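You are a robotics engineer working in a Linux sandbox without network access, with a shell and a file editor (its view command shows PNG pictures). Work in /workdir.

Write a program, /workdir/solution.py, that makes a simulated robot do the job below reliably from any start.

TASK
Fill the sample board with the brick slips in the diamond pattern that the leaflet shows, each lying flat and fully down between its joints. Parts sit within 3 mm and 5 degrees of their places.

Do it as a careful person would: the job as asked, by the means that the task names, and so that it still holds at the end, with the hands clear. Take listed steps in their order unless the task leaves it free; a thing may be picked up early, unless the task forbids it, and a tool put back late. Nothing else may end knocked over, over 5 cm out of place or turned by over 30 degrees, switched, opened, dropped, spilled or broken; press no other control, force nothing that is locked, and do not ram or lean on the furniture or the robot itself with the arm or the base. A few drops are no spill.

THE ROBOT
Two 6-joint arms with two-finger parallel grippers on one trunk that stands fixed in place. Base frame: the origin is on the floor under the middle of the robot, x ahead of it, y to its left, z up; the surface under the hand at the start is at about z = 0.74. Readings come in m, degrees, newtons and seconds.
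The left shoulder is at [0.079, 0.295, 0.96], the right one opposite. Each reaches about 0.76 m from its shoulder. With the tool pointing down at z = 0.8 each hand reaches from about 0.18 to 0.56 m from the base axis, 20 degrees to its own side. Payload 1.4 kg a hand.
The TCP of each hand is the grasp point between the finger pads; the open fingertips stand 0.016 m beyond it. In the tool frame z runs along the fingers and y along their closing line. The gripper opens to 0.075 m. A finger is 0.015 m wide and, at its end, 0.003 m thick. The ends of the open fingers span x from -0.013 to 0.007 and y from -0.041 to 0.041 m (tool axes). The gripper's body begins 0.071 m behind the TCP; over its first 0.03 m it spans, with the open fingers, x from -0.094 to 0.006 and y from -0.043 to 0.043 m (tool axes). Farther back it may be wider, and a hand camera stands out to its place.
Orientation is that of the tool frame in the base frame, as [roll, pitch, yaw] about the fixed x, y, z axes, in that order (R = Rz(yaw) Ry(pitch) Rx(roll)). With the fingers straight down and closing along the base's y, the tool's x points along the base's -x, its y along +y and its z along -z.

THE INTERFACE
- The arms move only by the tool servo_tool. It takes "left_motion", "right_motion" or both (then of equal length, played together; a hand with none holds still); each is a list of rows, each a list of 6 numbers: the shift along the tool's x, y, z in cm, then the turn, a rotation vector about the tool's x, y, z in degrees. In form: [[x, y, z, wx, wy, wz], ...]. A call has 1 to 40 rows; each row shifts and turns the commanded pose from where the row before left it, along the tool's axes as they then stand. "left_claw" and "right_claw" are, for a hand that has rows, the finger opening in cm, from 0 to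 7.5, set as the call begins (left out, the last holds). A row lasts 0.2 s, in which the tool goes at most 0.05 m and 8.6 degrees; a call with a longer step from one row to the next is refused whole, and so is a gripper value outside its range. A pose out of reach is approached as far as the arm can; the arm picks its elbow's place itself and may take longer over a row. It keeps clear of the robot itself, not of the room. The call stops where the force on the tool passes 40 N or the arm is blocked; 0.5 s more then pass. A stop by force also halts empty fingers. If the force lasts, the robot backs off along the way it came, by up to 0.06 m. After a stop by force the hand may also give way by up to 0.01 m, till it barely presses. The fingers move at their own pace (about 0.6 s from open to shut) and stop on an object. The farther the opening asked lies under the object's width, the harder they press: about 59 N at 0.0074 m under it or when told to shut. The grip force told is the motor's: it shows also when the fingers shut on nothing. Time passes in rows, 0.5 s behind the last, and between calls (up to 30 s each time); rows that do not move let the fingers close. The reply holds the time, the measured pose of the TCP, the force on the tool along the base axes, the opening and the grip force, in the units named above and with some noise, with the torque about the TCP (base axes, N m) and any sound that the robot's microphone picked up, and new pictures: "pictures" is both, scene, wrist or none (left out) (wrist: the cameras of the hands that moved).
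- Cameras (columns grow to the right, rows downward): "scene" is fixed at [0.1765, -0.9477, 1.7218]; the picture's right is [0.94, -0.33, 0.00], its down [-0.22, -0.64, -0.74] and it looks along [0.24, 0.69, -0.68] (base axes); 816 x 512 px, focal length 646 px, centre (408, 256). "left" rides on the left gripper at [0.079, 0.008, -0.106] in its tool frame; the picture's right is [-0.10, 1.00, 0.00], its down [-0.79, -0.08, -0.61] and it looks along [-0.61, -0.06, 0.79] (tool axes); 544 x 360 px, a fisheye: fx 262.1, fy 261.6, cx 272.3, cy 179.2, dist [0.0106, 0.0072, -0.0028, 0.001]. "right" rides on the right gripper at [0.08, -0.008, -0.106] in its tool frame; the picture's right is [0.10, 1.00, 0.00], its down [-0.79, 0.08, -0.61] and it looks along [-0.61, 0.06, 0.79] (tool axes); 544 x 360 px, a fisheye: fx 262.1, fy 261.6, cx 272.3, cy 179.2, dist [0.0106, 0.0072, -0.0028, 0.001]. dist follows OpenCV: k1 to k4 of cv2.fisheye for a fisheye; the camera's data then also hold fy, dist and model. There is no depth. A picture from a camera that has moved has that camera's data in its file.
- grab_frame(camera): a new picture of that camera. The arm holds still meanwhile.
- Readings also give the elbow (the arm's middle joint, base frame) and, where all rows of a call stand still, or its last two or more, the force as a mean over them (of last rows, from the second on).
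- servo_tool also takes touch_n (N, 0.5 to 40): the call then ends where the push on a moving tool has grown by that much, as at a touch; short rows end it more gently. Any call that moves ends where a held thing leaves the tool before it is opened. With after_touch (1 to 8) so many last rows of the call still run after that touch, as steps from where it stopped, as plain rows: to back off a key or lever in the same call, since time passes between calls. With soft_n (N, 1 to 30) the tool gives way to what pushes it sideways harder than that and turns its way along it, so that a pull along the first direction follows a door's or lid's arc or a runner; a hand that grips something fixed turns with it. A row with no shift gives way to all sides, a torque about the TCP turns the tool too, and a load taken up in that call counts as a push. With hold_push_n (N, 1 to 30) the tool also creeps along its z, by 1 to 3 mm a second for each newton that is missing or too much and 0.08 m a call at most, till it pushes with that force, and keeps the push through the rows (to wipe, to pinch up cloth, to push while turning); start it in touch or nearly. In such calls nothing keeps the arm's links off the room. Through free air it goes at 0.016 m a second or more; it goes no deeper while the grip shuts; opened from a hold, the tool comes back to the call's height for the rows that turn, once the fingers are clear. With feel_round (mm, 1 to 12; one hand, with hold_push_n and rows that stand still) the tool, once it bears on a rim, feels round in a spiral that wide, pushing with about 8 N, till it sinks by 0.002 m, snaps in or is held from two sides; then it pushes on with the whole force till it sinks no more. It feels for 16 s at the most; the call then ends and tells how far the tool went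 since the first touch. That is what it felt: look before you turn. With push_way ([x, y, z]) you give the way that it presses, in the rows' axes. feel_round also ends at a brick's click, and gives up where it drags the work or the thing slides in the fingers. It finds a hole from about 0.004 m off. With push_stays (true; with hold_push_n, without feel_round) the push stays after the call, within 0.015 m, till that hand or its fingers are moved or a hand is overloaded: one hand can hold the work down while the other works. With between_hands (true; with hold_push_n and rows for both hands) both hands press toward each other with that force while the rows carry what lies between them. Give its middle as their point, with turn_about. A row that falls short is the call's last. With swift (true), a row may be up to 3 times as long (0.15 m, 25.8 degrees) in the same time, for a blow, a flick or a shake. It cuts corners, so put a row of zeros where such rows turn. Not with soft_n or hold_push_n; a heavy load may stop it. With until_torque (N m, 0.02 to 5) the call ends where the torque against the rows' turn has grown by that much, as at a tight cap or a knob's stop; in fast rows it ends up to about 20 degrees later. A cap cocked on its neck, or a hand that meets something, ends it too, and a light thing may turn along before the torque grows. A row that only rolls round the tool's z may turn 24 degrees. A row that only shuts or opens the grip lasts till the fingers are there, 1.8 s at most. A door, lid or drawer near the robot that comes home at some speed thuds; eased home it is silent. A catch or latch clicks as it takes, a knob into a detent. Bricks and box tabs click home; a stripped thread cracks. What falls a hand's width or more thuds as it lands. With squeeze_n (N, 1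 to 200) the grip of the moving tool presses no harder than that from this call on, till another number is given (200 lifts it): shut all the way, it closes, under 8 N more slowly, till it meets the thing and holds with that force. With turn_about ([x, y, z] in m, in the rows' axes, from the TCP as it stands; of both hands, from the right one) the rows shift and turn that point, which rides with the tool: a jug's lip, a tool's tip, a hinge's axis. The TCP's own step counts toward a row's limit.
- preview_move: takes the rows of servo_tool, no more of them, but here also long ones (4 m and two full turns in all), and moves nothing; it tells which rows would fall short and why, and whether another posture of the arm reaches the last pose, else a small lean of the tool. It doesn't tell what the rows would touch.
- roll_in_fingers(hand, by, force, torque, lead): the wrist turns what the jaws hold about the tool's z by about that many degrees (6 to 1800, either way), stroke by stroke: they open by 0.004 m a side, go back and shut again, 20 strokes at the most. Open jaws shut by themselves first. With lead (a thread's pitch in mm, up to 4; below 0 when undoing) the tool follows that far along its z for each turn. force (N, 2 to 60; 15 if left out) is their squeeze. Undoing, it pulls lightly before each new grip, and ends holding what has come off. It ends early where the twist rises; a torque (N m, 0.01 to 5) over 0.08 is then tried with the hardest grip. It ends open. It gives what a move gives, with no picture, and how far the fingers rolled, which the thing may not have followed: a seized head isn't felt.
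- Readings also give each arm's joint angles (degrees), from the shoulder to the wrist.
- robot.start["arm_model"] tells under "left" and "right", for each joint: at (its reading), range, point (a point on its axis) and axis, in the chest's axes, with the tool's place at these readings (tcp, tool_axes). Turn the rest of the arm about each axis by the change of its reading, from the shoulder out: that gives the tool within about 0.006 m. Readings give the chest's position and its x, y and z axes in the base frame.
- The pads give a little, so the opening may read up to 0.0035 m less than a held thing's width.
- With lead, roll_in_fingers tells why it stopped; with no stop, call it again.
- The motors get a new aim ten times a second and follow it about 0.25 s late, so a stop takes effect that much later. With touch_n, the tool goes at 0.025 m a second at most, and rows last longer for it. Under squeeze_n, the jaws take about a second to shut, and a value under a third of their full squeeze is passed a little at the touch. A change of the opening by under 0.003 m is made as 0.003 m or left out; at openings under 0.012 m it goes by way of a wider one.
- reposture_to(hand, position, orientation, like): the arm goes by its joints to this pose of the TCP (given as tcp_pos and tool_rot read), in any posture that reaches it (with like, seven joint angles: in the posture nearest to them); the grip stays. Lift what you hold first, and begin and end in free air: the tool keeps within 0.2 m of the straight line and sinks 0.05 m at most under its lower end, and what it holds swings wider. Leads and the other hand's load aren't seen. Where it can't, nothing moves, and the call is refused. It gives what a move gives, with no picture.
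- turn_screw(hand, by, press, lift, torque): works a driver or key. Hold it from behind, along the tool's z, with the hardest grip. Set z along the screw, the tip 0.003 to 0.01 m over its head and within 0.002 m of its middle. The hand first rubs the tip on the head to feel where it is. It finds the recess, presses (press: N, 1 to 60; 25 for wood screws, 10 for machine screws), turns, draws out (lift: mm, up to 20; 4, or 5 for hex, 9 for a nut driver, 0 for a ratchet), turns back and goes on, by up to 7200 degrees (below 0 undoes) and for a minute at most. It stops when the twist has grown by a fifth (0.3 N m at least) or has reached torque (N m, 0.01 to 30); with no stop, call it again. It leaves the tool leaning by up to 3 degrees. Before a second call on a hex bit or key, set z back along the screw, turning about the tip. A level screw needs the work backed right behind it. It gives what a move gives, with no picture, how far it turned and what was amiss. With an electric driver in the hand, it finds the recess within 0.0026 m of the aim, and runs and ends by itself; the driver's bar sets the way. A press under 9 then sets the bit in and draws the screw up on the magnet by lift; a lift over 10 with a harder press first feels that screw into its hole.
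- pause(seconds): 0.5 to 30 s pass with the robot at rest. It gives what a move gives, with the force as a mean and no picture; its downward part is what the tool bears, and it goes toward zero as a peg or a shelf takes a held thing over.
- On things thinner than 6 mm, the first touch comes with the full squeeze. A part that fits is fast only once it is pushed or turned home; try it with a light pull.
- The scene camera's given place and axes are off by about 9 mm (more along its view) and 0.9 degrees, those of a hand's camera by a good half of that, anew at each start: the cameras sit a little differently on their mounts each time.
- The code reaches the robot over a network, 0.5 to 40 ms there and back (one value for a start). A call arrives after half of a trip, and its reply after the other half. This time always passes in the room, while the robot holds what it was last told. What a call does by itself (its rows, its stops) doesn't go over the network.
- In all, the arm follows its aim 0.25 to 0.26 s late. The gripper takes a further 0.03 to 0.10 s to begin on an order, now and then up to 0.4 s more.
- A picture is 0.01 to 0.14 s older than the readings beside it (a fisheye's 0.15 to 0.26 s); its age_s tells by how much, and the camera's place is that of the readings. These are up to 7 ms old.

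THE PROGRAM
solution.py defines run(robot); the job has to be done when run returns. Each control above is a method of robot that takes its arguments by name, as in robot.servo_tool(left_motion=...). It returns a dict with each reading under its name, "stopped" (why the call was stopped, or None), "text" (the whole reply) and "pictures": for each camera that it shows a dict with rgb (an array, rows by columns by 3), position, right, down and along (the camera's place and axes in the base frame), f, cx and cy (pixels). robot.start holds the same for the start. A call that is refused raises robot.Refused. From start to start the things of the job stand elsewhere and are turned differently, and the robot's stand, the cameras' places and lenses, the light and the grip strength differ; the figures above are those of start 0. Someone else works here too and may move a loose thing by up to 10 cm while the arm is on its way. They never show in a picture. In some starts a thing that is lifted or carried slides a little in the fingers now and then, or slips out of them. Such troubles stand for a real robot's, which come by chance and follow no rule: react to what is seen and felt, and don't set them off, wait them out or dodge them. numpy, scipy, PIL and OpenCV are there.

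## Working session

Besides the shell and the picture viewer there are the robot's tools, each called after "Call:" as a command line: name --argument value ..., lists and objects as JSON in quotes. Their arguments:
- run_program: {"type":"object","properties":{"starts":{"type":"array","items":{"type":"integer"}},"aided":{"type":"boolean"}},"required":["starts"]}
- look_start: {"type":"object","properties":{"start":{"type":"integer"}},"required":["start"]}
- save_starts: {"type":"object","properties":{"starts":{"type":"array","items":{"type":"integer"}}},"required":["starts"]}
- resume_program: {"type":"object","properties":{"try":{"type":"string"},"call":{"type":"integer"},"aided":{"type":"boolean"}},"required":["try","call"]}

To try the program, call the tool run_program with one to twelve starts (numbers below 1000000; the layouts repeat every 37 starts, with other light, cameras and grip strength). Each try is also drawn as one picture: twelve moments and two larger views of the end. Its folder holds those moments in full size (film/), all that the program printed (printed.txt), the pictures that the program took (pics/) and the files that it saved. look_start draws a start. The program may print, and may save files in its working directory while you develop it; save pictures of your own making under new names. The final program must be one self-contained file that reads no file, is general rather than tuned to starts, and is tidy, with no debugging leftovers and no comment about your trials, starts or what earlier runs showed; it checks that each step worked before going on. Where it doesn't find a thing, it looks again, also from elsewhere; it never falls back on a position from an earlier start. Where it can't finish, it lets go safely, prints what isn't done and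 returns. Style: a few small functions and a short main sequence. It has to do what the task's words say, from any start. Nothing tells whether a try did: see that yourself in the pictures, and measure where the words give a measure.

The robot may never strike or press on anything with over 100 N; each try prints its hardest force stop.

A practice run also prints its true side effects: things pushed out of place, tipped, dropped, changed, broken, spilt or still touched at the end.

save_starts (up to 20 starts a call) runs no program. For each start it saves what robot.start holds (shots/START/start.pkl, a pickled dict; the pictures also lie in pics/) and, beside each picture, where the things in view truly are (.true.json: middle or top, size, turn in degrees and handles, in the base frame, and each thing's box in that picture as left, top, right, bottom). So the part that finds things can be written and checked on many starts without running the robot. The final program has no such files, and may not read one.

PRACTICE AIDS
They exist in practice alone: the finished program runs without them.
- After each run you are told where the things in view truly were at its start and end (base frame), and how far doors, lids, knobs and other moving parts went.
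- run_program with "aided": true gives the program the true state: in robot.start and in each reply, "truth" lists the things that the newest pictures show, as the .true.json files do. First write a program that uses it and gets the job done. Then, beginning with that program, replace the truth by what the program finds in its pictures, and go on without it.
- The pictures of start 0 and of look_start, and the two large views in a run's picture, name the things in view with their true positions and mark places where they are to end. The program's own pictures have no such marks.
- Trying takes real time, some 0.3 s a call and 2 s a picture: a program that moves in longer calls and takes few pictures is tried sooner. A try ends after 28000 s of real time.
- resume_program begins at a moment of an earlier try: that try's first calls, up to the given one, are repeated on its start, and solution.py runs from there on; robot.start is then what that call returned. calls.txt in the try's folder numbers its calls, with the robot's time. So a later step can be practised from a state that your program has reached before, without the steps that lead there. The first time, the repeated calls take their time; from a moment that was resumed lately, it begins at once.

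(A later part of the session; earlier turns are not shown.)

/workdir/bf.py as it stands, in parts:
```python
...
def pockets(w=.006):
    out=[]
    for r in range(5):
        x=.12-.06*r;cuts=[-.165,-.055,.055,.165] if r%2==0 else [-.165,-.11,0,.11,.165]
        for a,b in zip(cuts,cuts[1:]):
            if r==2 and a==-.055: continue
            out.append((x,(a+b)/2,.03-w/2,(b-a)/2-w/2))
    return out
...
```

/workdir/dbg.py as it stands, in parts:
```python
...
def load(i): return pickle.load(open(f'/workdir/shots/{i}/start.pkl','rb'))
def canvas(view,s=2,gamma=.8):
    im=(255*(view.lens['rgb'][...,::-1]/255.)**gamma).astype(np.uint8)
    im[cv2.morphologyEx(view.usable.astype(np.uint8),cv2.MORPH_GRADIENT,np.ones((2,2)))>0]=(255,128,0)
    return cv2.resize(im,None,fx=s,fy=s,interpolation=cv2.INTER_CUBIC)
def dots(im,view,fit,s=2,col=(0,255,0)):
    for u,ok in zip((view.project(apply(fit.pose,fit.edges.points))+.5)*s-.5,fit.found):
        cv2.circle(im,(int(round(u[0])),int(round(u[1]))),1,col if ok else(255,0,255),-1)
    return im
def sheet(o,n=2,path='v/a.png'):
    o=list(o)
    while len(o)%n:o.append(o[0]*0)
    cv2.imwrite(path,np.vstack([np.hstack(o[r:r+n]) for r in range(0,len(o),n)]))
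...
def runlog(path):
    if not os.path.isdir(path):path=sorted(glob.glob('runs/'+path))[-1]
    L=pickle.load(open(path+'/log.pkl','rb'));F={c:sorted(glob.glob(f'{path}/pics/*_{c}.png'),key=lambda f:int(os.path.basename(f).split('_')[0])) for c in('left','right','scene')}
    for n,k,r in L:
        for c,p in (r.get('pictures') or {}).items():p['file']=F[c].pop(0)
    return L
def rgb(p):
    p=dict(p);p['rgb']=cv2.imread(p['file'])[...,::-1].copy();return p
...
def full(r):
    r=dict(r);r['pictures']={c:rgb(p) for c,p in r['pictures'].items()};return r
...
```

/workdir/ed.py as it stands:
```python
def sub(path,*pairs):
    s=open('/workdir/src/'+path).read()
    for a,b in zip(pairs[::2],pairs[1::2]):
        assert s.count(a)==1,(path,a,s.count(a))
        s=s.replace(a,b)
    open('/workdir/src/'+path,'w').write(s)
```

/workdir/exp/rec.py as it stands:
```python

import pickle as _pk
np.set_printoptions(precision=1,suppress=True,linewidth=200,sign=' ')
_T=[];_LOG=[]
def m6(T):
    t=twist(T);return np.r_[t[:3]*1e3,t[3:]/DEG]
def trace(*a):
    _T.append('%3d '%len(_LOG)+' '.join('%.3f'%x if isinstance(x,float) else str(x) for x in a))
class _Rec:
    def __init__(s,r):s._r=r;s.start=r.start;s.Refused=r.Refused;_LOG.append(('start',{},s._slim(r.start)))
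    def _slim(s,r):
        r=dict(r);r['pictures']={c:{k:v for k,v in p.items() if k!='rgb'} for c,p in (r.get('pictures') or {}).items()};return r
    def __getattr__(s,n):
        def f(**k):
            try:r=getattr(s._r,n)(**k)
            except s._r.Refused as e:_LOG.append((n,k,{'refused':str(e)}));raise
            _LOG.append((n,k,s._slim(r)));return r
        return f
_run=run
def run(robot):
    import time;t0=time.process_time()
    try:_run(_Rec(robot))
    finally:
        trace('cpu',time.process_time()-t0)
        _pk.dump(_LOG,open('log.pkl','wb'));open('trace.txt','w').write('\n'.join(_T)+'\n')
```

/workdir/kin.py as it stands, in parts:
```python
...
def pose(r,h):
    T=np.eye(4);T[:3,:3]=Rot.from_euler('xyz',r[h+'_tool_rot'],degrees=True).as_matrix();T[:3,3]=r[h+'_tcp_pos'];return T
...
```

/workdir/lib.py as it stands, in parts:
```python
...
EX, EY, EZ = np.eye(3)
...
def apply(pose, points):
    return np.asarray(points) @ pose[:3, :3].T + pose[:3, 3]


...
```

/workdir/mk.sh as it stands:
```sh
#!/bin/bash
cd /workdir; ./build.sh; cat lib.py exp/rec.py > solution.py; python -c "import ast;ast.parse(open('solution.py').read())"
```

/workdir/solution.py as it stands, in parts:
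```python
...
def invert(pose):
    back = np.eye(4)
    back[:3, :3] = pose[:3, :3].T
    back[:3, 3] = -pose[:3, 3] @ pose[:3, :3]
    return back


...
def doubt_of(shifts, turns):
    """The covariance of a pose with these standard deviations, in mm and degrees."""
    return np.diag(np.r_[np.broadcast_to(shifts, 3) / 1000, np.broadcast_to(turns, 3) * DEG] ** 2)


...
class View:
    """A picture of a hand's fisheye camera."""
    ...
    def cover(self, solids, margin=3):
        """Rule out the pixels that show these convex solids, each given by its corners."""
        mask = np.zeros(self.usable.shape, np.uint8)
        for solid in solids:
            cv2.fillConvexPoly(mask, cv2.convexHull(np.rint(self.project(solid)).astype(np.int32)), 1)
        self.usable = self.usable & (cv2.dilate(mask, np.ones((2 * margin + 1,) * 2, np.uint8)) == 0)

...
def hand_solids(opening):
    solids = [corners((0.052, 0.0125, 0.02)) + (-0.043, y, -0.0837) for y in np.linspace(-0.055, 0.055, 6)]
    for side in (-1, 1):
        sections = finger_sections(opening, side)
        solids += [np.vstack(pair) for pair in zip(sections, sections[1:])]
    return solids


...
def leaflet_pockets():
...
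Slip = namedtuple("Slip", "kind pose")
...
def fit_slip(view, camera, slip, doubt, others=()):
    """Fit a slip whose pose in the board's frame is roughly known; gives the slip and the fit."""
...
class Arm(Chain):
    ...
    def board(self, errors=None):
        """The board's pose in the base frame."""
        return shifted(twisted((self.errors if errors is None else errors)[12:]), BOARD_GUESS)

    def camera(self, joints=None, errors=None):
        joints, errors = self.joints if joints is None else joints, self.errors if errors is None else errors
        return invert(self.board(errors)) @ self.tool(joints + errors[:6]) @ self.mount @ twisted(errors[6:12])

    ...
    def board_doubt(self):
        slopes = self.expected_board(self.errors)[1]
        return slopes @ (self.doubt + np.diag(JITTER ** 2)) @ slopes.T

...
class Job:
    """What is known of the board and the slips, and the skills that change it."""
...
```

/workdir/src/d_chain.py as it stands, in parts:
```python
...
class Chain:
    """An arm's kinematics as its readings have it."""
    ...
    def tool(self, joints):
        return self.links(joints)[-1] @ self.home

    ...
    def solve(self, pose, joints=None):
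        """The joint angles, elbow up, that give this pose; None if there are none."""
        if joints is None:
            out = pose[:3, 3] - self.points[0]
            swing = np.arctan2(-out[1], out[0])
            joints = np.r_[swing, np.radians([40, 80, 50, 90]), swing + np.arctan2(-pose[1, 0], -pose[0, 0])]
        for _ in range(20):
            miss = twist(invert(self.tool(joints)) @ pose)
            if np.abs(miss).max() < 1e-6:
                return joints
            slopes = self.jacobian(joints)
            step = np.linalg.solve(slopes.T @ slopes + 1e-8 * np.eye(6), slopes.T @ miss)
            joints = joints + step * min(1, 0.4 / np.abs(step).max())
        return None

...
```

View /workdir/v/a.png

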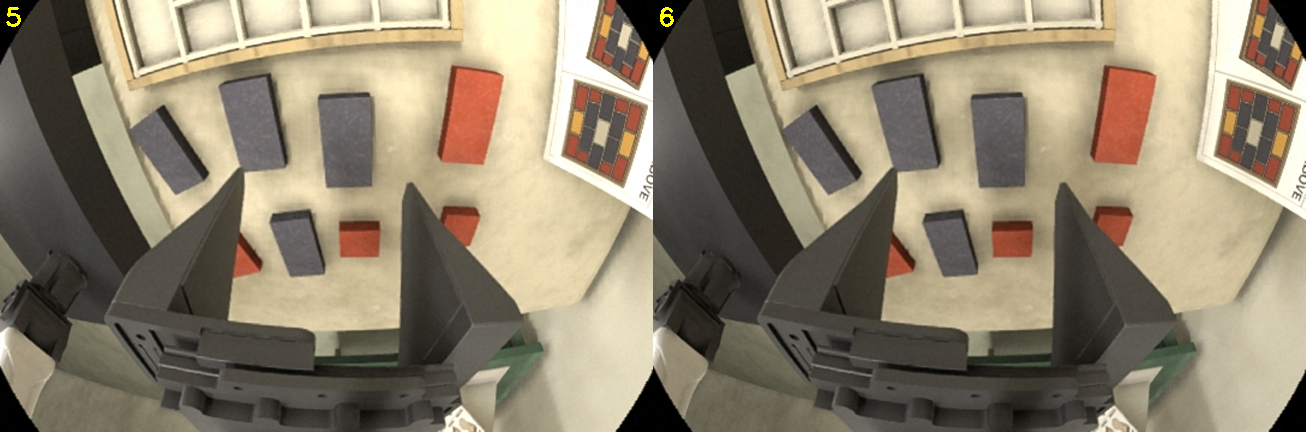

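```bash
cd /workdir && python - <<'E'
from ed import sub
sub('d_chain.py','''            out = pose[:3, 3] - self.points[0]
            swing = np.arctan2(-out[1], out[0])
            joints = np.r_[swing, np.radians([40, 80, 50, 90]), swing + np.arctan2(-pose[1, 0], -pose[0, 0])]''',
'''            out = complex(*(apply(pose, -0.16 * EZ) - self.points[0])[:2])
            swing, roll = self.axes[0, 2] * np.angle([out, -out / complex(*pose[:2, 0])])
            joints = np.r_[swing, np.radians([40, 80, 50, 90]), roll]''')
E
./mk.sh; cat > t.py <<'E'
from dbg import *
import time
st=load(3)
for side in('left','right'):
    K=Chain(st,side);rng=np.random.default_rng(0);bad=0;n=0;t=time.time()
    for i in range(1500):
        q=np.radians([rng.uniform(-60,60),rng.uniform(0,80),rng.uniform(20,140),rng.uniform(0,88),rng.uniform(55,125),rng.uniform(-115,115)])
        T=K.tool(q)
        if T[2,2]>-.75 or not .74<T[2,3]<1:continue
        n+=1;r=K.solve(T)
        if r is None or abs(r-q).max()>1e-3:bad+=1
    print(side,n,bad,(time.time()-t)/n)
E
python t.py
```

```text
left 459 0 0.0010518497890896266
right 459 0 0.0009339816689750987
```

Call:
run_program --starts '[3]' --aided true

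```text
start 3: the program ran to its end; ended at 859 s after 370 calls; force stops 0; side effects: none; picture: runs/010_start3/film.png
truly, at the start (base frame, m): red brick slip middle [0.556, -0.21, 0.75], turned -97.0 degrees; yellow brick slip middle [0.342, 0.458, 0.75], turned -75.0 degrees; red brick slip middle [0.252, -0.367, 0.75], turned -74.0 degrees; red half slip middle [0.557, -0.355, 0.75], turned -7.0 degrees; grey brick slip middle [0.337, 0.326, 0.75], turned -88.0 degrees; grey brick slip middle [0.335, -0.2, 0.75], turned -90.0 degrees; red half slip middle [0.585, 0.427, 0.75], turned -60.0 degrees; grey brick slip middle [0.352, -0.37, 0.75], turned -87.0 degrees; grey brick slip middle [0.427, -0.23, 0.75], turned -93.0 degrees; red half slip middle [0.431, -0.365, 0.75], turned -94.0 degrees; grey brick slip middle [0.577, 0.304, 0.75], turned 111.0 degrees; grey brick slip middle [0.222, -0.215, 0.75], turned -73.0 degrees; red half slip middle [0.481, 0.432, 0.75], turned -100.0 degrees; red brick slip middle [0.453, 0.328, 0.75], turned -86.0 degrees; yellow brick slip middle [0.238, 0.32, 0.75], turned -62.0 degrees; red brick slip middle [0.216, 0.445, 0.75], turned -91.0 degrees
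truly, at the end (base frame, m): red brick slip middle [0.496, -0.06, 0.762], turned -90.0 degrees; yellow brick slip middle [0.496, 0.05, 0.762], turned -90.0 degrees; red brick slip middle [0.255, 0.16, 0.762], turned 90.0 degrees; red half slip middle [0.435, -0.087, 0.762], turned 90.0 degrees; grey brick slip middle [0.435, 0.105, 0.762], turned -90.0 degrees; grey brick slip middle [0.435, -0.005, 0.762], turned 90.0 degrees; red half slip middle [0.316, 0.187, 0.762], turned 90.0 degrees; grey brick slip middle [0.376, 0.159, 0.762], turned 90.0 degrees; grey brick slip middle [0.374, -0.059, 0.762], turned 90.0 degrees; red half slip middle [0.315, -0.087, 0.762], turned 90.0 degrees; grey brick slip middle [0.315, 0.105, 0.762], turned -90.0 degrees; grey brick slip middle [0.315, -0.005, 0.762], turned 90.0 degrees; red half slip middle [0.435, 0.187, 0.762], turned 89.0 degrees; red brick slip middle [0.255, -0.06, 0.762], turned -90.0 degrees; yellow brick slip middle [0.255, 0.049, 0.762], turned -90.0 degrees; red brick slip middle [0.216, 0.445, 0.75], turned -91.0 degrees
```

```bash
cd /workdir; cat runs/010_start3/printed.txt; grep -v "  go" runs/010_start3/trace.txt | cut -c1-230 | head -120
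```

```text
  4 first True 0.974 270
  5 board 0.949 296 [-2.5  2.6  0.4  0.9  0.1  0. ]
  6 board 0.956 227 [ 1.7 -1.9 -0.4  0.  -0.5 -0.4]
  7 board 0.000 0 [-0. -0.  0.  0.  0.  0.]
  7 scan [('red', 180, -261, -15, 0, 0, 83), ('grey', -41, -252, -14, 0, 0, 90), ('half', 180, -406, -13, 0, 0, 173)] 3
  8 board 0.000 1 [ 0. -0.  0.  0.  0.  0.]
  8 scan [('half', 56, -417, -14, 0, 0, 86)] 4
 10 first True 0.967 211
 11 board 0.901 303 [-1.8  0.4 -1.4 -0.5  0.4  0.3]
 12 board 0.917 314 [-2.1  1.9  0.1  0.  -0.6 -0.1]
 13 board 0.919 37 [-2.1  0.8 -1.9  0.4  0.2 -0. ]
 13 scan [('red', -161, 397, -13, 0, 0, 89), ('grey', 198, 256, -14, 1, 0, 111), ('half', 104, 383, -12, 0, 0, 80), ('grey', -40, 277, -14, 0, 0, 92), ('red', 76, 281, -13, 0, 0, 94), ('half', 208, 378, -13, 0, 0, 119)] 10
 14 board 1.000 33 [-2.7  2.6 -2.2  0.3  0.2  0.1]
 14 scan [('yellow', -36, 411, -14, 0, 0, 105), ('half', 208, 380, -14, 0, 0, 121), ('half', 104, 385, -12, 0, 0, 80), ('grey', -40, 279, -14, 0, -1, 92), ('red', 75, 282, -14, 0, 0, 94)] 11
 14 CHOSE yellow 0 -0.044 ('Carry', 'left', array([-36.2, 411.4, -14. ,   0.3,   0. , 104.6]))
 15 board 0.527 93 [-3.4  4.6 -4.8  0.6  0.2  0.3]
 15 scan [('yellow', -37, 412, -14, 0, 0, 105), ('red', -164, 399, -14, 0, 1, 89), ('half', 102, 387, -14, 0, 0, 79), ('grey', -43, 283, -13, 0, 0, 92)] 11
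 15 CHOSE yellow 0 -0.043 ('Carry', 'left', array([-36.7, 412.1, -13.9,   0.3,  -0.1, 104.7]))
 20 width 0.050 57.500
 21 held 0.887 71 [-1.6  0.2 -0.4  0.6  0.  -0.4]
 21 board 0.532 62 [-4.   4.3 -4.5  0.6  0.3  0.1]
 21 setting [ 0.  0.  0. -0.  0. -0.] [  -0.8   -0.2   14.8 -178.4   -0.5   18.7]
 22 held 0.901 71 [ 0.  -0.1  0.1 -0.1 -0.   0. ]
 22 board 0.762 340 [-0.6 -1.3  0.1 -0.1 -0.3 -0. ]
 26 held 0.958 71 [ 0.   0.   0.  -0.1 -0.1 -0. ]
 26 board 0.692 347 [-0.6 -0.6  0.1 -0.1 -0.  -0.1]
 28 off [-0.1 -0.5 13.3 -0.2  0.1  0. ]
 29 DOWN -0.993 0
 31 board 0.733 382 [ 1.1  0.6  1.1 -0.1 -0.3  0. ]
 31 CHECK yellow True 0.961 76 [ 1.3 -0.1 -0.9  0.3 -0.8 -0.1]
 31 CHOSE red 0 0.835 ('Carry', 'right', array([ 179.6, -260.8,  -15.1,    0.1,    0.3,   83.4]))
 33 board 0.867 45 [-0.5 -1.7 -2.6 -0.1 -0.6 -0.1]
 33 scan [('red', 179, -260, -18, 0, 0, 83), ('grey', -40, -252, -15, 0, -1, 90)] 10
 33 CHOSE red 0 0.536 ('Carry', 'right', array([ 179. , -260. ,  -18.4,    0.2,   -0. ,   83.4]))
 42 board 0.961 77 [-1.3  1.7 -0.3  0.1 -0.5  0.4]
 42 scan [('red', 181, -260, -15, 0, 0, 83), ('grey', -40, -250, -14, 0, 0, 90), ('grey', 52, -281, -14, 0, 0, 87)] 11
 42 CHOSE red 0 0.477 ('Carry', 'right', array([ 181. , -259.6,  -14.7,   -0.3,   -0.2,   82.9]))
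 43 board 0.804 51 [-0.4 -3.  -4.6 -0.3  0.1 -0.5]
 43 scan [('red', 178, -264, -18, 0, 0, 83), ('grey', -41, -253, -16, 0, -1, 89)] 11
 43 CHOSE red 0 0.483 ('Carry', 'right', array([ 178.3, -263.6,  -17.8,    0.2,   -0.1,   82.7]))
 49 width 0.050 58.100
 50 held 1.000 46 [ 1.1 -0.1 -1.1  0.1  1.  -0.2]
 50 board 0.818 33 [-1.3 -1.7 -2.6 -0.1  0.1 -0.3]
 50 setting [ 0.  0.  0.  0.  0.  0.] [   1.9    0.1   16.6 -175.7   -0.4  -38.9]
 51 held 1.000 46 [-0.  -0.   0.   0.2  0.1  0. ]
 51 board 0.839 242 [-0.9 -0.8 -2.  -0.3 -0.4 -0.4]
 55 held 1.000 46 [-0.  -0.   0.2  0.1 -0.1  0. ]
 55 board 0.725 247 [-0.1  0.2  0.5  0.   0.6  0.1]
 57 off [-0.1  0.2 11.6  0.2  0.2 -0.1]
 58 DOWN -0.683 0
 60 board 0.826 282 [ 0.4 -0.3  0.4 -0.  -0.5 -0. ]
 60 CHECK red True 1.000 66 [ 0.4 -0.3 -2.3  0.  -0.4  0.2]
 60 CHOSE red 0 -0.151 ('Carry', 'left', array([ 75.3, 282.2, -13.8,  -0. ,   0. ,  93.9]))
 62 board 0.750 72 [-2.4  0.7 -3.6  0.5  0.3  0.2]
 62 scan [('red', 78, 279, -14, 0, 0, 94), ('grey', 202, 254, -15, 1, 0, 110), ('yellow', -137, 271, -14, 0, 0, 118), ('grey', -37, 278, -13, -1, -1, 92)] 11
 62 CHOSE red 0 -0.457 ('Carry', 'left', array([ 78.4, 278.7, -14.2,  -0.1,   0.1,  93.9]))
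 67 width 0.050 58.000
 68 held 1.000 71 [ 0.9  0.2  0.3  0.   0.2  0. ]
 68 board 0.662 65 [ 0.4 -0.8  0.5  0.1  0.   0.1]
 68 setting [ 0.  0.  0.  0.  0. -0.] [   1.9   -0.2   12.7 -180.     0.    -0.3]
 69 held 0.887 71 [ 0.  -0.   0.   0.3 -0.1  0.1]
 69 board 0.802 354 [ 0.2  0.1  0.3  0.2 -0.   0.1]
 73 held 0.861 72 [ 0.  -0.   0.1  0.2  0.   0. ]
 73 board 0.772 324 [ 0.5 -0.1  0.9  0.  -0.2 -0. ]
 75 off [ 0.1  0.5 12.2  0.  -0.  -0. ]
 76 DOWN -0.641 0
 78 board 0.755 433 [ 0.2 -0.   0.2  0.   0.1  0.1]
 78 CHECK red True 0.947 76 [ 0.7 -0.2 -1.5  0.2 -0.7 -0. ]
 78 CHOSE grey 1 -0.104 ('Carry', 'right', array([  51.9, -280.7,  -14.1,   -0. ,   -0.1,   87.5]))
 80 board 0.000 0 [ 0. -0.  0.  0.  0.  0.]
 80 scan [('grey', -39, -251, -15, 0, -1, 90), ('half', 56, -414, -14, 0, 0, -93)] 10
 80 CHOSE grey 1 -0.222 ('Carry', 'right', array([ -39.1, -251.5,  -15.5,   -0.5,   -1.1,   90.1]))
 81 board 0.667 27 [-0.8 -1.  -2.9  0.1  0.5 -0.3]
 81 scan [('grey', -154, -266, -14, 0, -1, 107), ('grey', -41, -252, -16, 0, 0, 90)] 11
 81 CHOSE grey 1 -0.218 ('Carry', 'right', array([ -41.2, -251.8,  -15.7,    0.1,    0.1,   90. ]))
 87 width 0.050 58.000
 88 held 0.859 71 [-1.  -0.2 -3.4 -0.   2.6  0.2]
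 88 board 0.600 20 [-0.6 -2.4 -2.3 -0.2  0.3 -0.5]
 88 setting [  0.    0.    0.    1.3  13.    0. ] [  0.    0.2  16.4 179.9  -0.3   4. ]
 89 held 0.857 70 [ 0.5  1.1 -0.3  0.8 -1.7 -0.7]
 89 board 0.858 316 [-3.   0.9  0.2  0.   0.4  0.2]
 95 held 0.899 69 [ 0.1 -0.1  0.2  0.6 -0.2 -0.1]
 95 board 0.728 342 [ 2.1 -0.9  1.3  0.3 -0.  -0.2]
100 off [-2.   1.7 19.   0.2  0.2  0.2]
101 DOWN -1.008 0
103 board 0.795 371 [-0.   0.2 -0.2  0.  -0.  -0.1]
103 CHECK grey True 0.973 75 [-0.3 -0.5 -2.7 -0.6  1.   0.3]
103 CHOSE grey 1 0.074 ('Carry', 'left', array([-36.8, 277.8, -13.2,  -1. ,  -0.6,  91.9]))
105 board 0.678 59 [-2.   0.  -1.1 -0.1  0.9 -0.2]
105 scan [('grey', -39, 276, -14, 0, -1, 92), ('grey', 194, 255, -11, 0, 0, 111)] 10
105 CHOSE grey 1 -0.223 ('Carry', 'left', array([-38.6, 276.3, -14.5,   0.3,  -0.5,  92. ]))
111 width 0.050 57.900
112 held 0.972 72 [-0.6  0.3 -3.5  0.7  2.3  0.1]
112 board 0.821 56 [ 0.2  2.1 -1.9  0.3  0.7  0.4]
112 setting [ 0.  0.  0.  0.  0.  0.] [   0.4   -0.3   16.5 -179.2    0.2   -3.7]
113 held 0.662 71 [ 0.6 -0.9  0.3 -1.9 -1.2  0.3]
113 board 0.755 359 [-1.1 -0.3 -0.5 -0.2  0.5 -0.1]
117 held 0.761 71 [ 0.1  0.1  0.2 -1.  -0.   0.3]
117 board 0.688 359 [ 0.5  0.7 -0.  -0.2  0.2  0. ]
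122 off [-0.8 -0.5 13.  -0.   0.2 -0.1]
123 DOWN -0.463 0
125 board 0.771 433 [ 0.4 -0.4 -0.   0.1  0.1  0. ]
125 CHECK grey False 0.959 74 [-0.4 -1.  -1.2 -5.2  0.1 -0.3]
126 board 0.907 214 [-0.6 -0.2 -1.4  0.4  0.2  0. ]
126 scan [('grey', 60, 55, -5, 0, 0, 90), ('red', 118, 109, 3, 0, 4, 90)] 11
127 board 0.833 317 [-1.1 -1.  -0.3  0.2  0.3 -0.4]
127 scan [('red', 120, 110, 0, 0, 0, 90), ('grey', 62, 55, 1, -11, -10, 89), ('yellow', 114, 4, 8, 5, 2, 92)] 12
132 board 0.832 334 [ 0.9  1.2  0.2 -0.1  0.   0.4]
132 CHECK grey True 0.908 76 [-0.2 -0.  -1.4  0.7  0.  -0.5]
132 CHOSE half 1 -0.176 ('Carry', 'right', array([ 179.6, -405.8,  -13.1,    0.3,   -0.1,  173.2]))
134 board 0.000 0 [ 0. -0.  0.  0.  0.  0.]
134 scan [('half', 183, -405, -17, 0, 0, 173)] 11
134 CHOSE half 1 -0.482 ('Carry', 'right', array([ 183. , -404.8,  -17.2,    0.3,    0.1,  173.4]))
139 width 0.049 57.900
140 held 0.891 46 [-2.   0.5 -4.7  0.4  1.2 -0.1]
140 board 0.000 0 [ 0. -0.  0.  0.  0.  0.]
140 setting [ 0.   0.   0.  -0.2 -2.9  0. ] [  -0.4   -0.5   19.1 -178.8   -0.1   16.9]
141 held 0.851 47 [ 0.5 -1.2  0.7  0.4 -0.5 -0.3]
141 board 0.803 320 [-0.8  0.8 -2.7 -0.3  0.   0.2]
145 held 0.978 46 [ 1.4  0.6  1.6 -0.4 -1.   0.4]
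```

View /workdir/runs/010_start3/film.png

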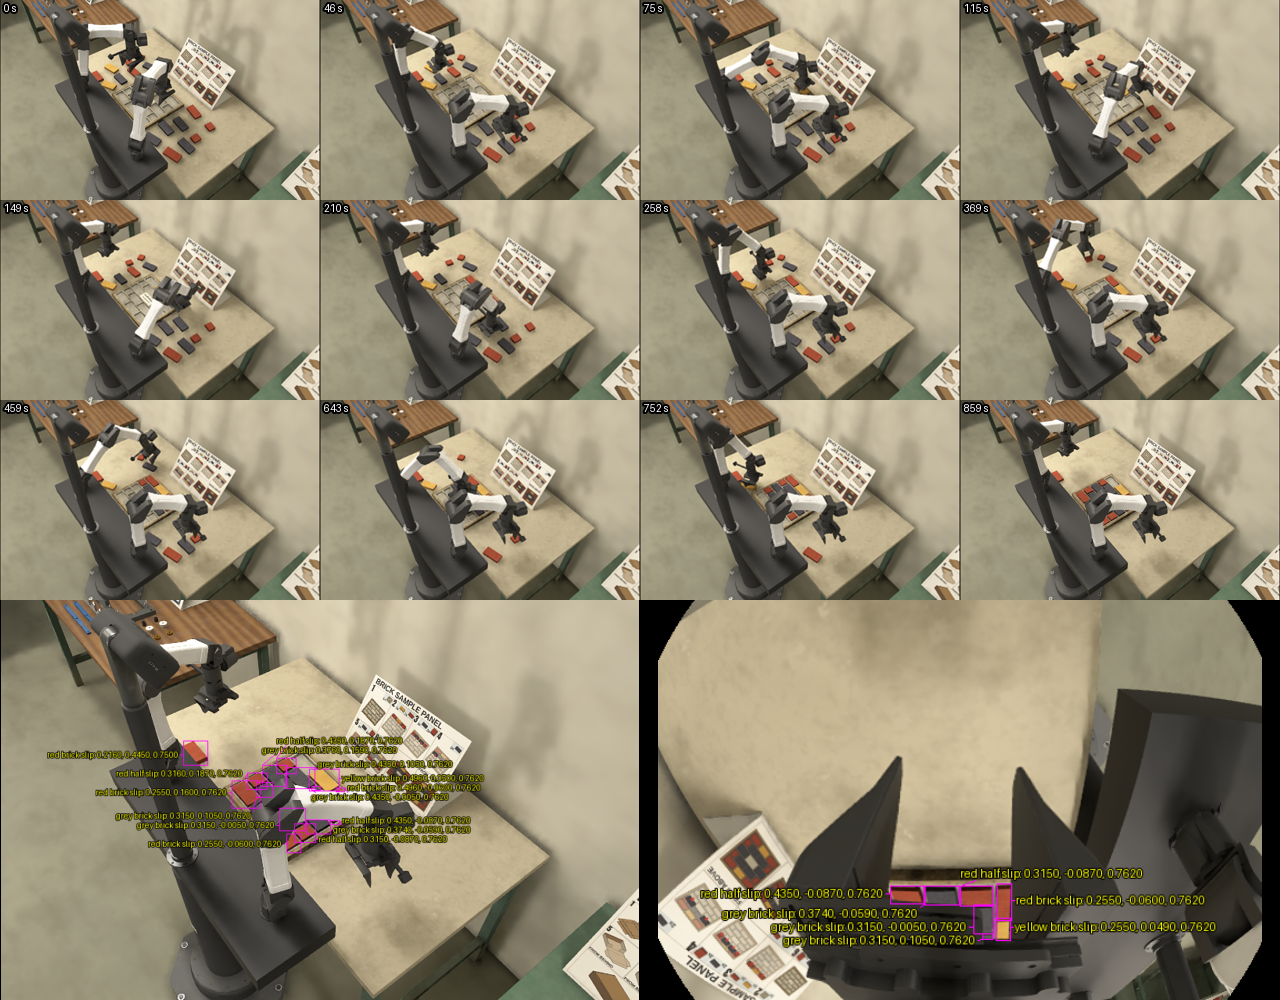

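```bash
cd /workdir && grep -v "  go\|board\|width\|setting" runs/010_start3/trace.txt | cut -c1-200 | sed -n '75,230p'
```

```text
165 held 1.000 48 [ 0.3 -0.2  0.4  0.2 -0.2 -0. ]
169 off [-0.1  0.  13.1  0.   0.  -0.1]
170 DOWN -0.315 0
172 CHECK half True 1.000 48 [-0.2 -0.4 -0.6 -0.1 -0.3 -0.9]
172 CHOSE grey 2 -0.104 ('Carry', 'right', array([  51.9, -280.7,  -14.1,   -0. ,   -0.1,   87.5]))
174 scan [('grey', 52, -280, -15, 0, 0, 88), ('half', 57, -414, -13, 0, 0, -94)] 9
174 CHOSE grey 2 -0.405 ('Carry', 'right', array([  52.5, -279.9,  -15.4,    0.3,   -0.1,   87.7]))
180 held 0.647 68 [ 0.8  0.3 -1.1  0.   4.4 -1.1]
181 held 0.596 57 [12.9 -0.2  4.5  0.1  0.1 -0. ]
185 held 0.700 60 [ 9.8  2.9  9.   0.9 -1.  -0.3]
190 off [ 7.2  2.3 11.   0.7 -2.2 -0.1]
191 DOWN 2.168 0
193 CHECK grey True 0.908 65 [ 0.8  0.2 -1.7 -0.9 -3.1 -0.2]
193 CHOSE grey 2 0.347 ('Carry', 'left', array([194.1, 255.3, -11.4,   0.5,  -0.2, 111.1]))
195 scan [('grey', 202, 253, -13, 0, 0, 110)] 8
195 CHOSE grey 2 3.797 ('Slide', 'left', array([202.4, 252.7, -12.6,   0.1,  -0. , 109.9]))
196 scan [('grey', 205, 253, -13, 0, 0, 110), ('half', 215, 379, -12, 0, 0, 120)] 8
196 CHOSE grey 2 4.022 ('Slide', 'right', array([-153.9, -266.4,  -14.5,    0.1,   -0.9,  107.1]))
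198 scan [('red', -122, -420, -14, 0, 0, 106), ('grey', -23, -422, -14, 1, 0, 94), ('grey', -154, -268, -16, 0, 0, 107), ('half', 56, -417, -13, 0, 0, 86)] 10
198 CHOSE grey 2 0.481 ('Carry', 'right', array([ -22.9, -422.3,  -13.6,    0.9,    0.3,   93.8]))
199 scan [('grey', -22, -424, -16, 0, 0, 93), ('red', -122, -421, -16, 0, 1, 105)] 10
199 CHOSE grey 2 0.479 ('Carry', 'right', array([ -22.1, -424.2,  -16.2,   -0.2,    0.3,   93.3]))
205 held 0.822 73 [ 0.1 -0.2 -2.9  0.2  0.6 -0.2]
206 held 0.740 73 [ 0.6  0.1  0.6  0.4 -0.2  0.7]
210 held 0.795 73 [-0.7 -0.  -0.4 -0.8  0.6 -0.2]
212 off [ 0.2 -0.1 12.4  0.2 -0.1 -0. ]
213 DOWN 4.443 0
214 held 0.800 70 [ 0.7  0.7  0.5  0.3 -0.1 -0.7]
219 held 0.708 72 [-0.6 -0.5 -0.5  0.2 -0.1  0.5]
222 off [ 0.  -0.1 12.2  0.  -0.   0.1]
223 DOWN 0.468 1
225 CHECK grey True 0.947 75 [ 0.7 -0.7 -2.7 -0.8 -1.2 -0.4]
225 CHOSE grey 3 1.897 ('Carry', 'right', array([-153.5, -267.6,  -15.6,    0.1,    0.2,  107.4]))
226 scan [('grey', -153, -266, -13, 0, 0, 107)] 9
226 CHOSE grey 3 1.958 ('Carry', 'right', array([-153.3, -266.3,  -13.2,   -0.1,    0. ,  107.4]))
232 held 0.824 51 [ 0.3  0.2  0.6 -1.7  1.  -1. ]
233 held 0.922 51 [ 0.4  0.2 -1.3 -2.2 -0.9 -0.5]
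237 held 0.939 49 [-0.1 -0.5 -0.1 -1.2  0.4  0.3]
240 off [-0.1 -0.5 11.9 -0.  -0.2 -0. ]
241 DOWN 0.495 0
243 CHECK grey True 0.889 72 [-0.5 -0.  -2.3  0.2  0.5 -0.2]
243 CHOSE grey 3 4.287 ('Slide', 'left', array([205.1, 253. , -12.6,  -0.3,   0.2, 110. ]))
245 scan [('grey', 206, 253, -13, 0, 0, 110), ('half', 216, 378, -12, 0, 0, 121)] 8
245 CHOSE grey 3 4.287 ('Slide', 'left', array([206.1, 252.9, -12.7,   0.1,   0.2, 110.5]))
251 scan [('grey', 202, 285, -13, 0, 0, 111)] 8
251 CHOSE grey 3 -0.520 ('Carry', 'left', array([201.9, 284.7, -12.7,   0.2,  -0.1, 110.6]))
252 scan [('grey', 200, 288, -14, 0, 0, 111)] 8
252 CHOSE grey 3 -0.517 ('Carry', 'left', array([200.2, 288.3, -14.4,   0.4,  -0.1, 111. ]))
258 held 0.898 49 [ 1.9  0.6  1.1  0.6  0.1 -0.1]
260 held 0.720 50 [ 0.1 -0.   0.2 -0.4  1.4 -0.4]
264 held 0.875 48 [-0.7 -0.4  0.1  0.  -0.3  0.6]
269 off [-0.9 -0.3 13.6 -0.1 -0.  -0. ]
270 DOWN 0.590 0
272 CHECK grey True 1.000 72 [ 0.1 -0.1 -2.2 -0.1  0.6  0.1]
272 CHOSE half 3 -0.111 ('Carry', 'right', array([  55.6, -417.4,  -12.6,    0.1,    0.2,   86.1]))
274 scan [('half', 56, -416, -16, 0, 0, 87), ('red', -123, -419, -15, 0, 0, 106)] 7
274 CHOSE half 3 -0.413 ('Carry', 'right', array([  56.3, -416.5,  -15.6,   -0.1,    0.2,   86.6]))
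280 held 0.979 48 [-0.9 -0.2 -0.8 -0.1  0.9 -0. ]
281 held 0.979 48 [ 0.   0.1  0.3 -0.1 -0.8  0.1]
285 held 1.000 48 [ 0.3  0.   0.4  0.1  0.2 -0. ]
290 off [-0.5 -0.4 12.8 -0.1  0.   0.1]
291 DOWN 0.016 0
293 CHECK half True 1.000 48 [-0.1 -0.2  0.2 -0.1  0.1  0.1]
293 CHOSE half 3 0.176 ('Carry', 'left', array([216. , 378.1, -12.5,   0.1,  -0.4, 120.6]))
295 scan [('half', 210, 378, -14, 0, 0, 120)] 6
295 CHOSE half 3 -0.354 ('Carry', 'left', array([209.9, 377.9, -13.7,   0.4,  -0.3, 120.3]))
304 held 1.000 50 [ 0.8  0.2 -3.   0.2  0.3 -0. ]
306 held 1.000 50 [ 0.1 -0.1  0.5 -0.3  0.5  0. ]
310 held 1.000 50 [ 0.1  0.1  0.2  0.1 -0.1  0. ]
312 off [ 0.6  0.1 13.6  0.3 -0.1  0.2]
313 DOWN 0.453 0
315 CHECK half True 0.958 48 [-0.1 -0.8 -0.3  0.1 -0.5 -0.1]
315 CHOSE yellow 4 0.274 ('Carry', 'left', array([-137.2,  271. ,  -13.5,    0.2,    0.2,  117.7]))
316 scan [('yellow', -136, 272, -13, 0, 0, 118)] 5
316 CHOSE yellow 4 -0.028 ('Carry', 'left', array([-135.8,  271.7,  -13.4,   -0.3,    0.2,  117.6]))
323 held 0.986 72 [-0.5  0.1 -1.2 -0.   0.1 -0.3]
324 held 1.000 72 [ 0.3  0.1  0.4  0.2 -0.4 -0.1]
328 held 0.973 73 [-0.1 -0.2 -0.2 -0.1  0.1  0.2]
330 off [ 0.6  0.1 12.2  0.  -0.3  0. ]
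331 DOWN 0.809 0
333 CHECK yellow True 0.987 76 [-0.2  0.1 -0.3  0.  -0.2 -0.2]
333 CHOSE red 4 -0.739 ('Carry', 'left', array([119.5, 110.2,  -0.2,  -0.1,   0.5,  90.1]))
334 scan [('red', 120, 111, 1, 1, -1, 90), ('yellow', 120, 10, 4, -4, 3, 90), ('half', 60, 138, 1, 0, -2, 89), ('grey', 13, 120, 14, 3, 2, 89), ('grey', -44, 64, 11, 9, 1, 86)] 7
334 CHOSE red 4 -1.040 ('Carry', 'left', array([120.1, 111.1,   1.1,   1. ,  -1. ,  90. ]))
340 held 0.829 76 [-0.8  0.1 -3.1  0.2  1.6 -0.1]
341 held 0.920 75 [ 0.  -0.  -0.2 -0.4 -0.1  0. ]
345 held 1.000 75 [ 0.   0.   0.1  0.1  0.   0. ]
348 off [ 0.6 -0.2 11.9  0.1 -0.2 -0. ]
349 DOWN 0.192 0
351 CHECK red True 0.987 76 [-0.2 -0.1  0.3  0.7 -0.2  0. ]
351 CHOSE red 4 0.430 ('Carry', 'right', array([-123.1, -419.2,  -14.9,    0.1,    0. ,  106.4]))
353 scan [('red', -123, -419, -14, 0, 0, 106)] 6
353 CHOSE red 4 0.130 ('Carry', 'right', array([-123.4, -419.2,  -13.6,   -0.3,    0.3,  106. ]))
359 held 0.900 70 [ 1.8  0.  -0.4  0.1 -0.2  0.3]
360 held 0.871 70 [-0.   0.   0.4  0.1 -0.6  0.1]
364 held 0.843 70 [ 0.1 -0.   0.1  0.1 -0.   0. ]
367 off [-0.6  0.1 14.3 -0.1  0.1  0. ]
368 DOWN 0.376 0
370 CHECK red True 0.974 76 [ 0.2  0.  -0.6 -0.1 -0.4 -0. ]
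371 cpu 105.465
```

```bash
cd /workdir && cat >> exp/rec.py <<'E'
_ST=[];_track=Job.track
def _tr(self,arm,view):
    pre=dict(cam0=arm.camera(),doubt=arm.board_doubt())
    ok=_track(self,arm,view);import sys;fr=sys._getframe(1)
    _ST.append(dict(pre,i=len(_LOG),side=arm.side,cam=arm.camera(),mount=arm.mount,opening=arm.opening,balance=arm.balance,filled=[p.filled for p in self.pockets],loose=[tuple(s) for s in self.loose],who=fr.f_code.co_name,ok=ok,board=arm.board(),errors=arm.errors,
       held=tuple(fr.f_locals['held']) if 'held' in fr.f_locals else None,pocket=self.pockets.index(fr.f_locals['pocket']) if 'pocket' in fr.f_locals else None))
    return ok
Job.track=_tr
_run2=run
def run(robot):
    try:_run2(robot)
    finally:_pk.dump(_ST,open('st.pkl','wb'))
E
cat >> dbg.py <<'E'
def rundir(p):return sorted(glob.glob('/workdir/runs/'+p))[-1]
class Replay:
    class Refused(Exception):pass
    def __init__(s,L):s.L=L;s.i=0;s.start=full(L[0][2])
    def __getattr__(s,n):
        def f(**k):
            s.i+=1;return full(s.L[s.i][2])
        return f
def states(p):
    d=rundir(p);L=runlog(d);S=pickle.load(open(d+'/st.pkl','rb'))
    for s in S:s['reply']=L[s['i']-1][2];s['run']=os.path.basename(d)
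    return S
def view_of(s):
    v=View(rgb(s['reply']['pictures'][s['side']]),s['balance']);v.cover([apply(invert(s['mount']),x) for x in hand_solids(s['opening'])]);return v
def pockets_of(s):
    P=sorted(leaflet_pockets(),key=lambda pocket:(pocket.course,abs(pocket.middle[1])))
    for p,f in zip(P,s['filled']):p.filled=f
    return P
E
cat > t.py <<'E'
from dbg import *
d=rundir('010*');L=runlog(d)
src=open(d+'/solution.py').read();rec=open('exp/rec.py').read();src+=rec[rec.index('_ST=[]'):]
os.chdir(d);G={};exec(src,G)
G['run'](Replay([(n,k,dict(r,pictures={c:dict(p,file='/workdir/'+p['file'] if not p['file'].startswith('/') else p['file']) for c,p in r['pictures'].items()})) for n,k,r in L]))
E
time python t.py; cat > t.py <<'E'
from dbg import *
S=states('010*');o=[]
for s in S:
    if s['who']=='regard' and s['i'] in(113,180,181,185,210,233):
        v=view_of(s);cam=s['cam'];h=Slip(*s['held']);turn=np.kron(np.eye(2),h.pose[:3,:3])
        sl,f=fit_slip(v,cam,Slip(h.kind,cam@invert(s['mount'])@h.pose),turn.T@doubt_of((3,1.5,2),(2,3,1.5))@turn)
        im=dots(canvas(v,2.5,.6),v,f,2.5)[:700,380:1000].copy();cv2.putText(im,str(s['i']),(5,25),0,.8,(0,255,255),2);o.append(im)
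sheet(o,3)
E
python t.py
```

```text
real	1m30.273s
user	1m40.258s
sys	0m0.751s
```

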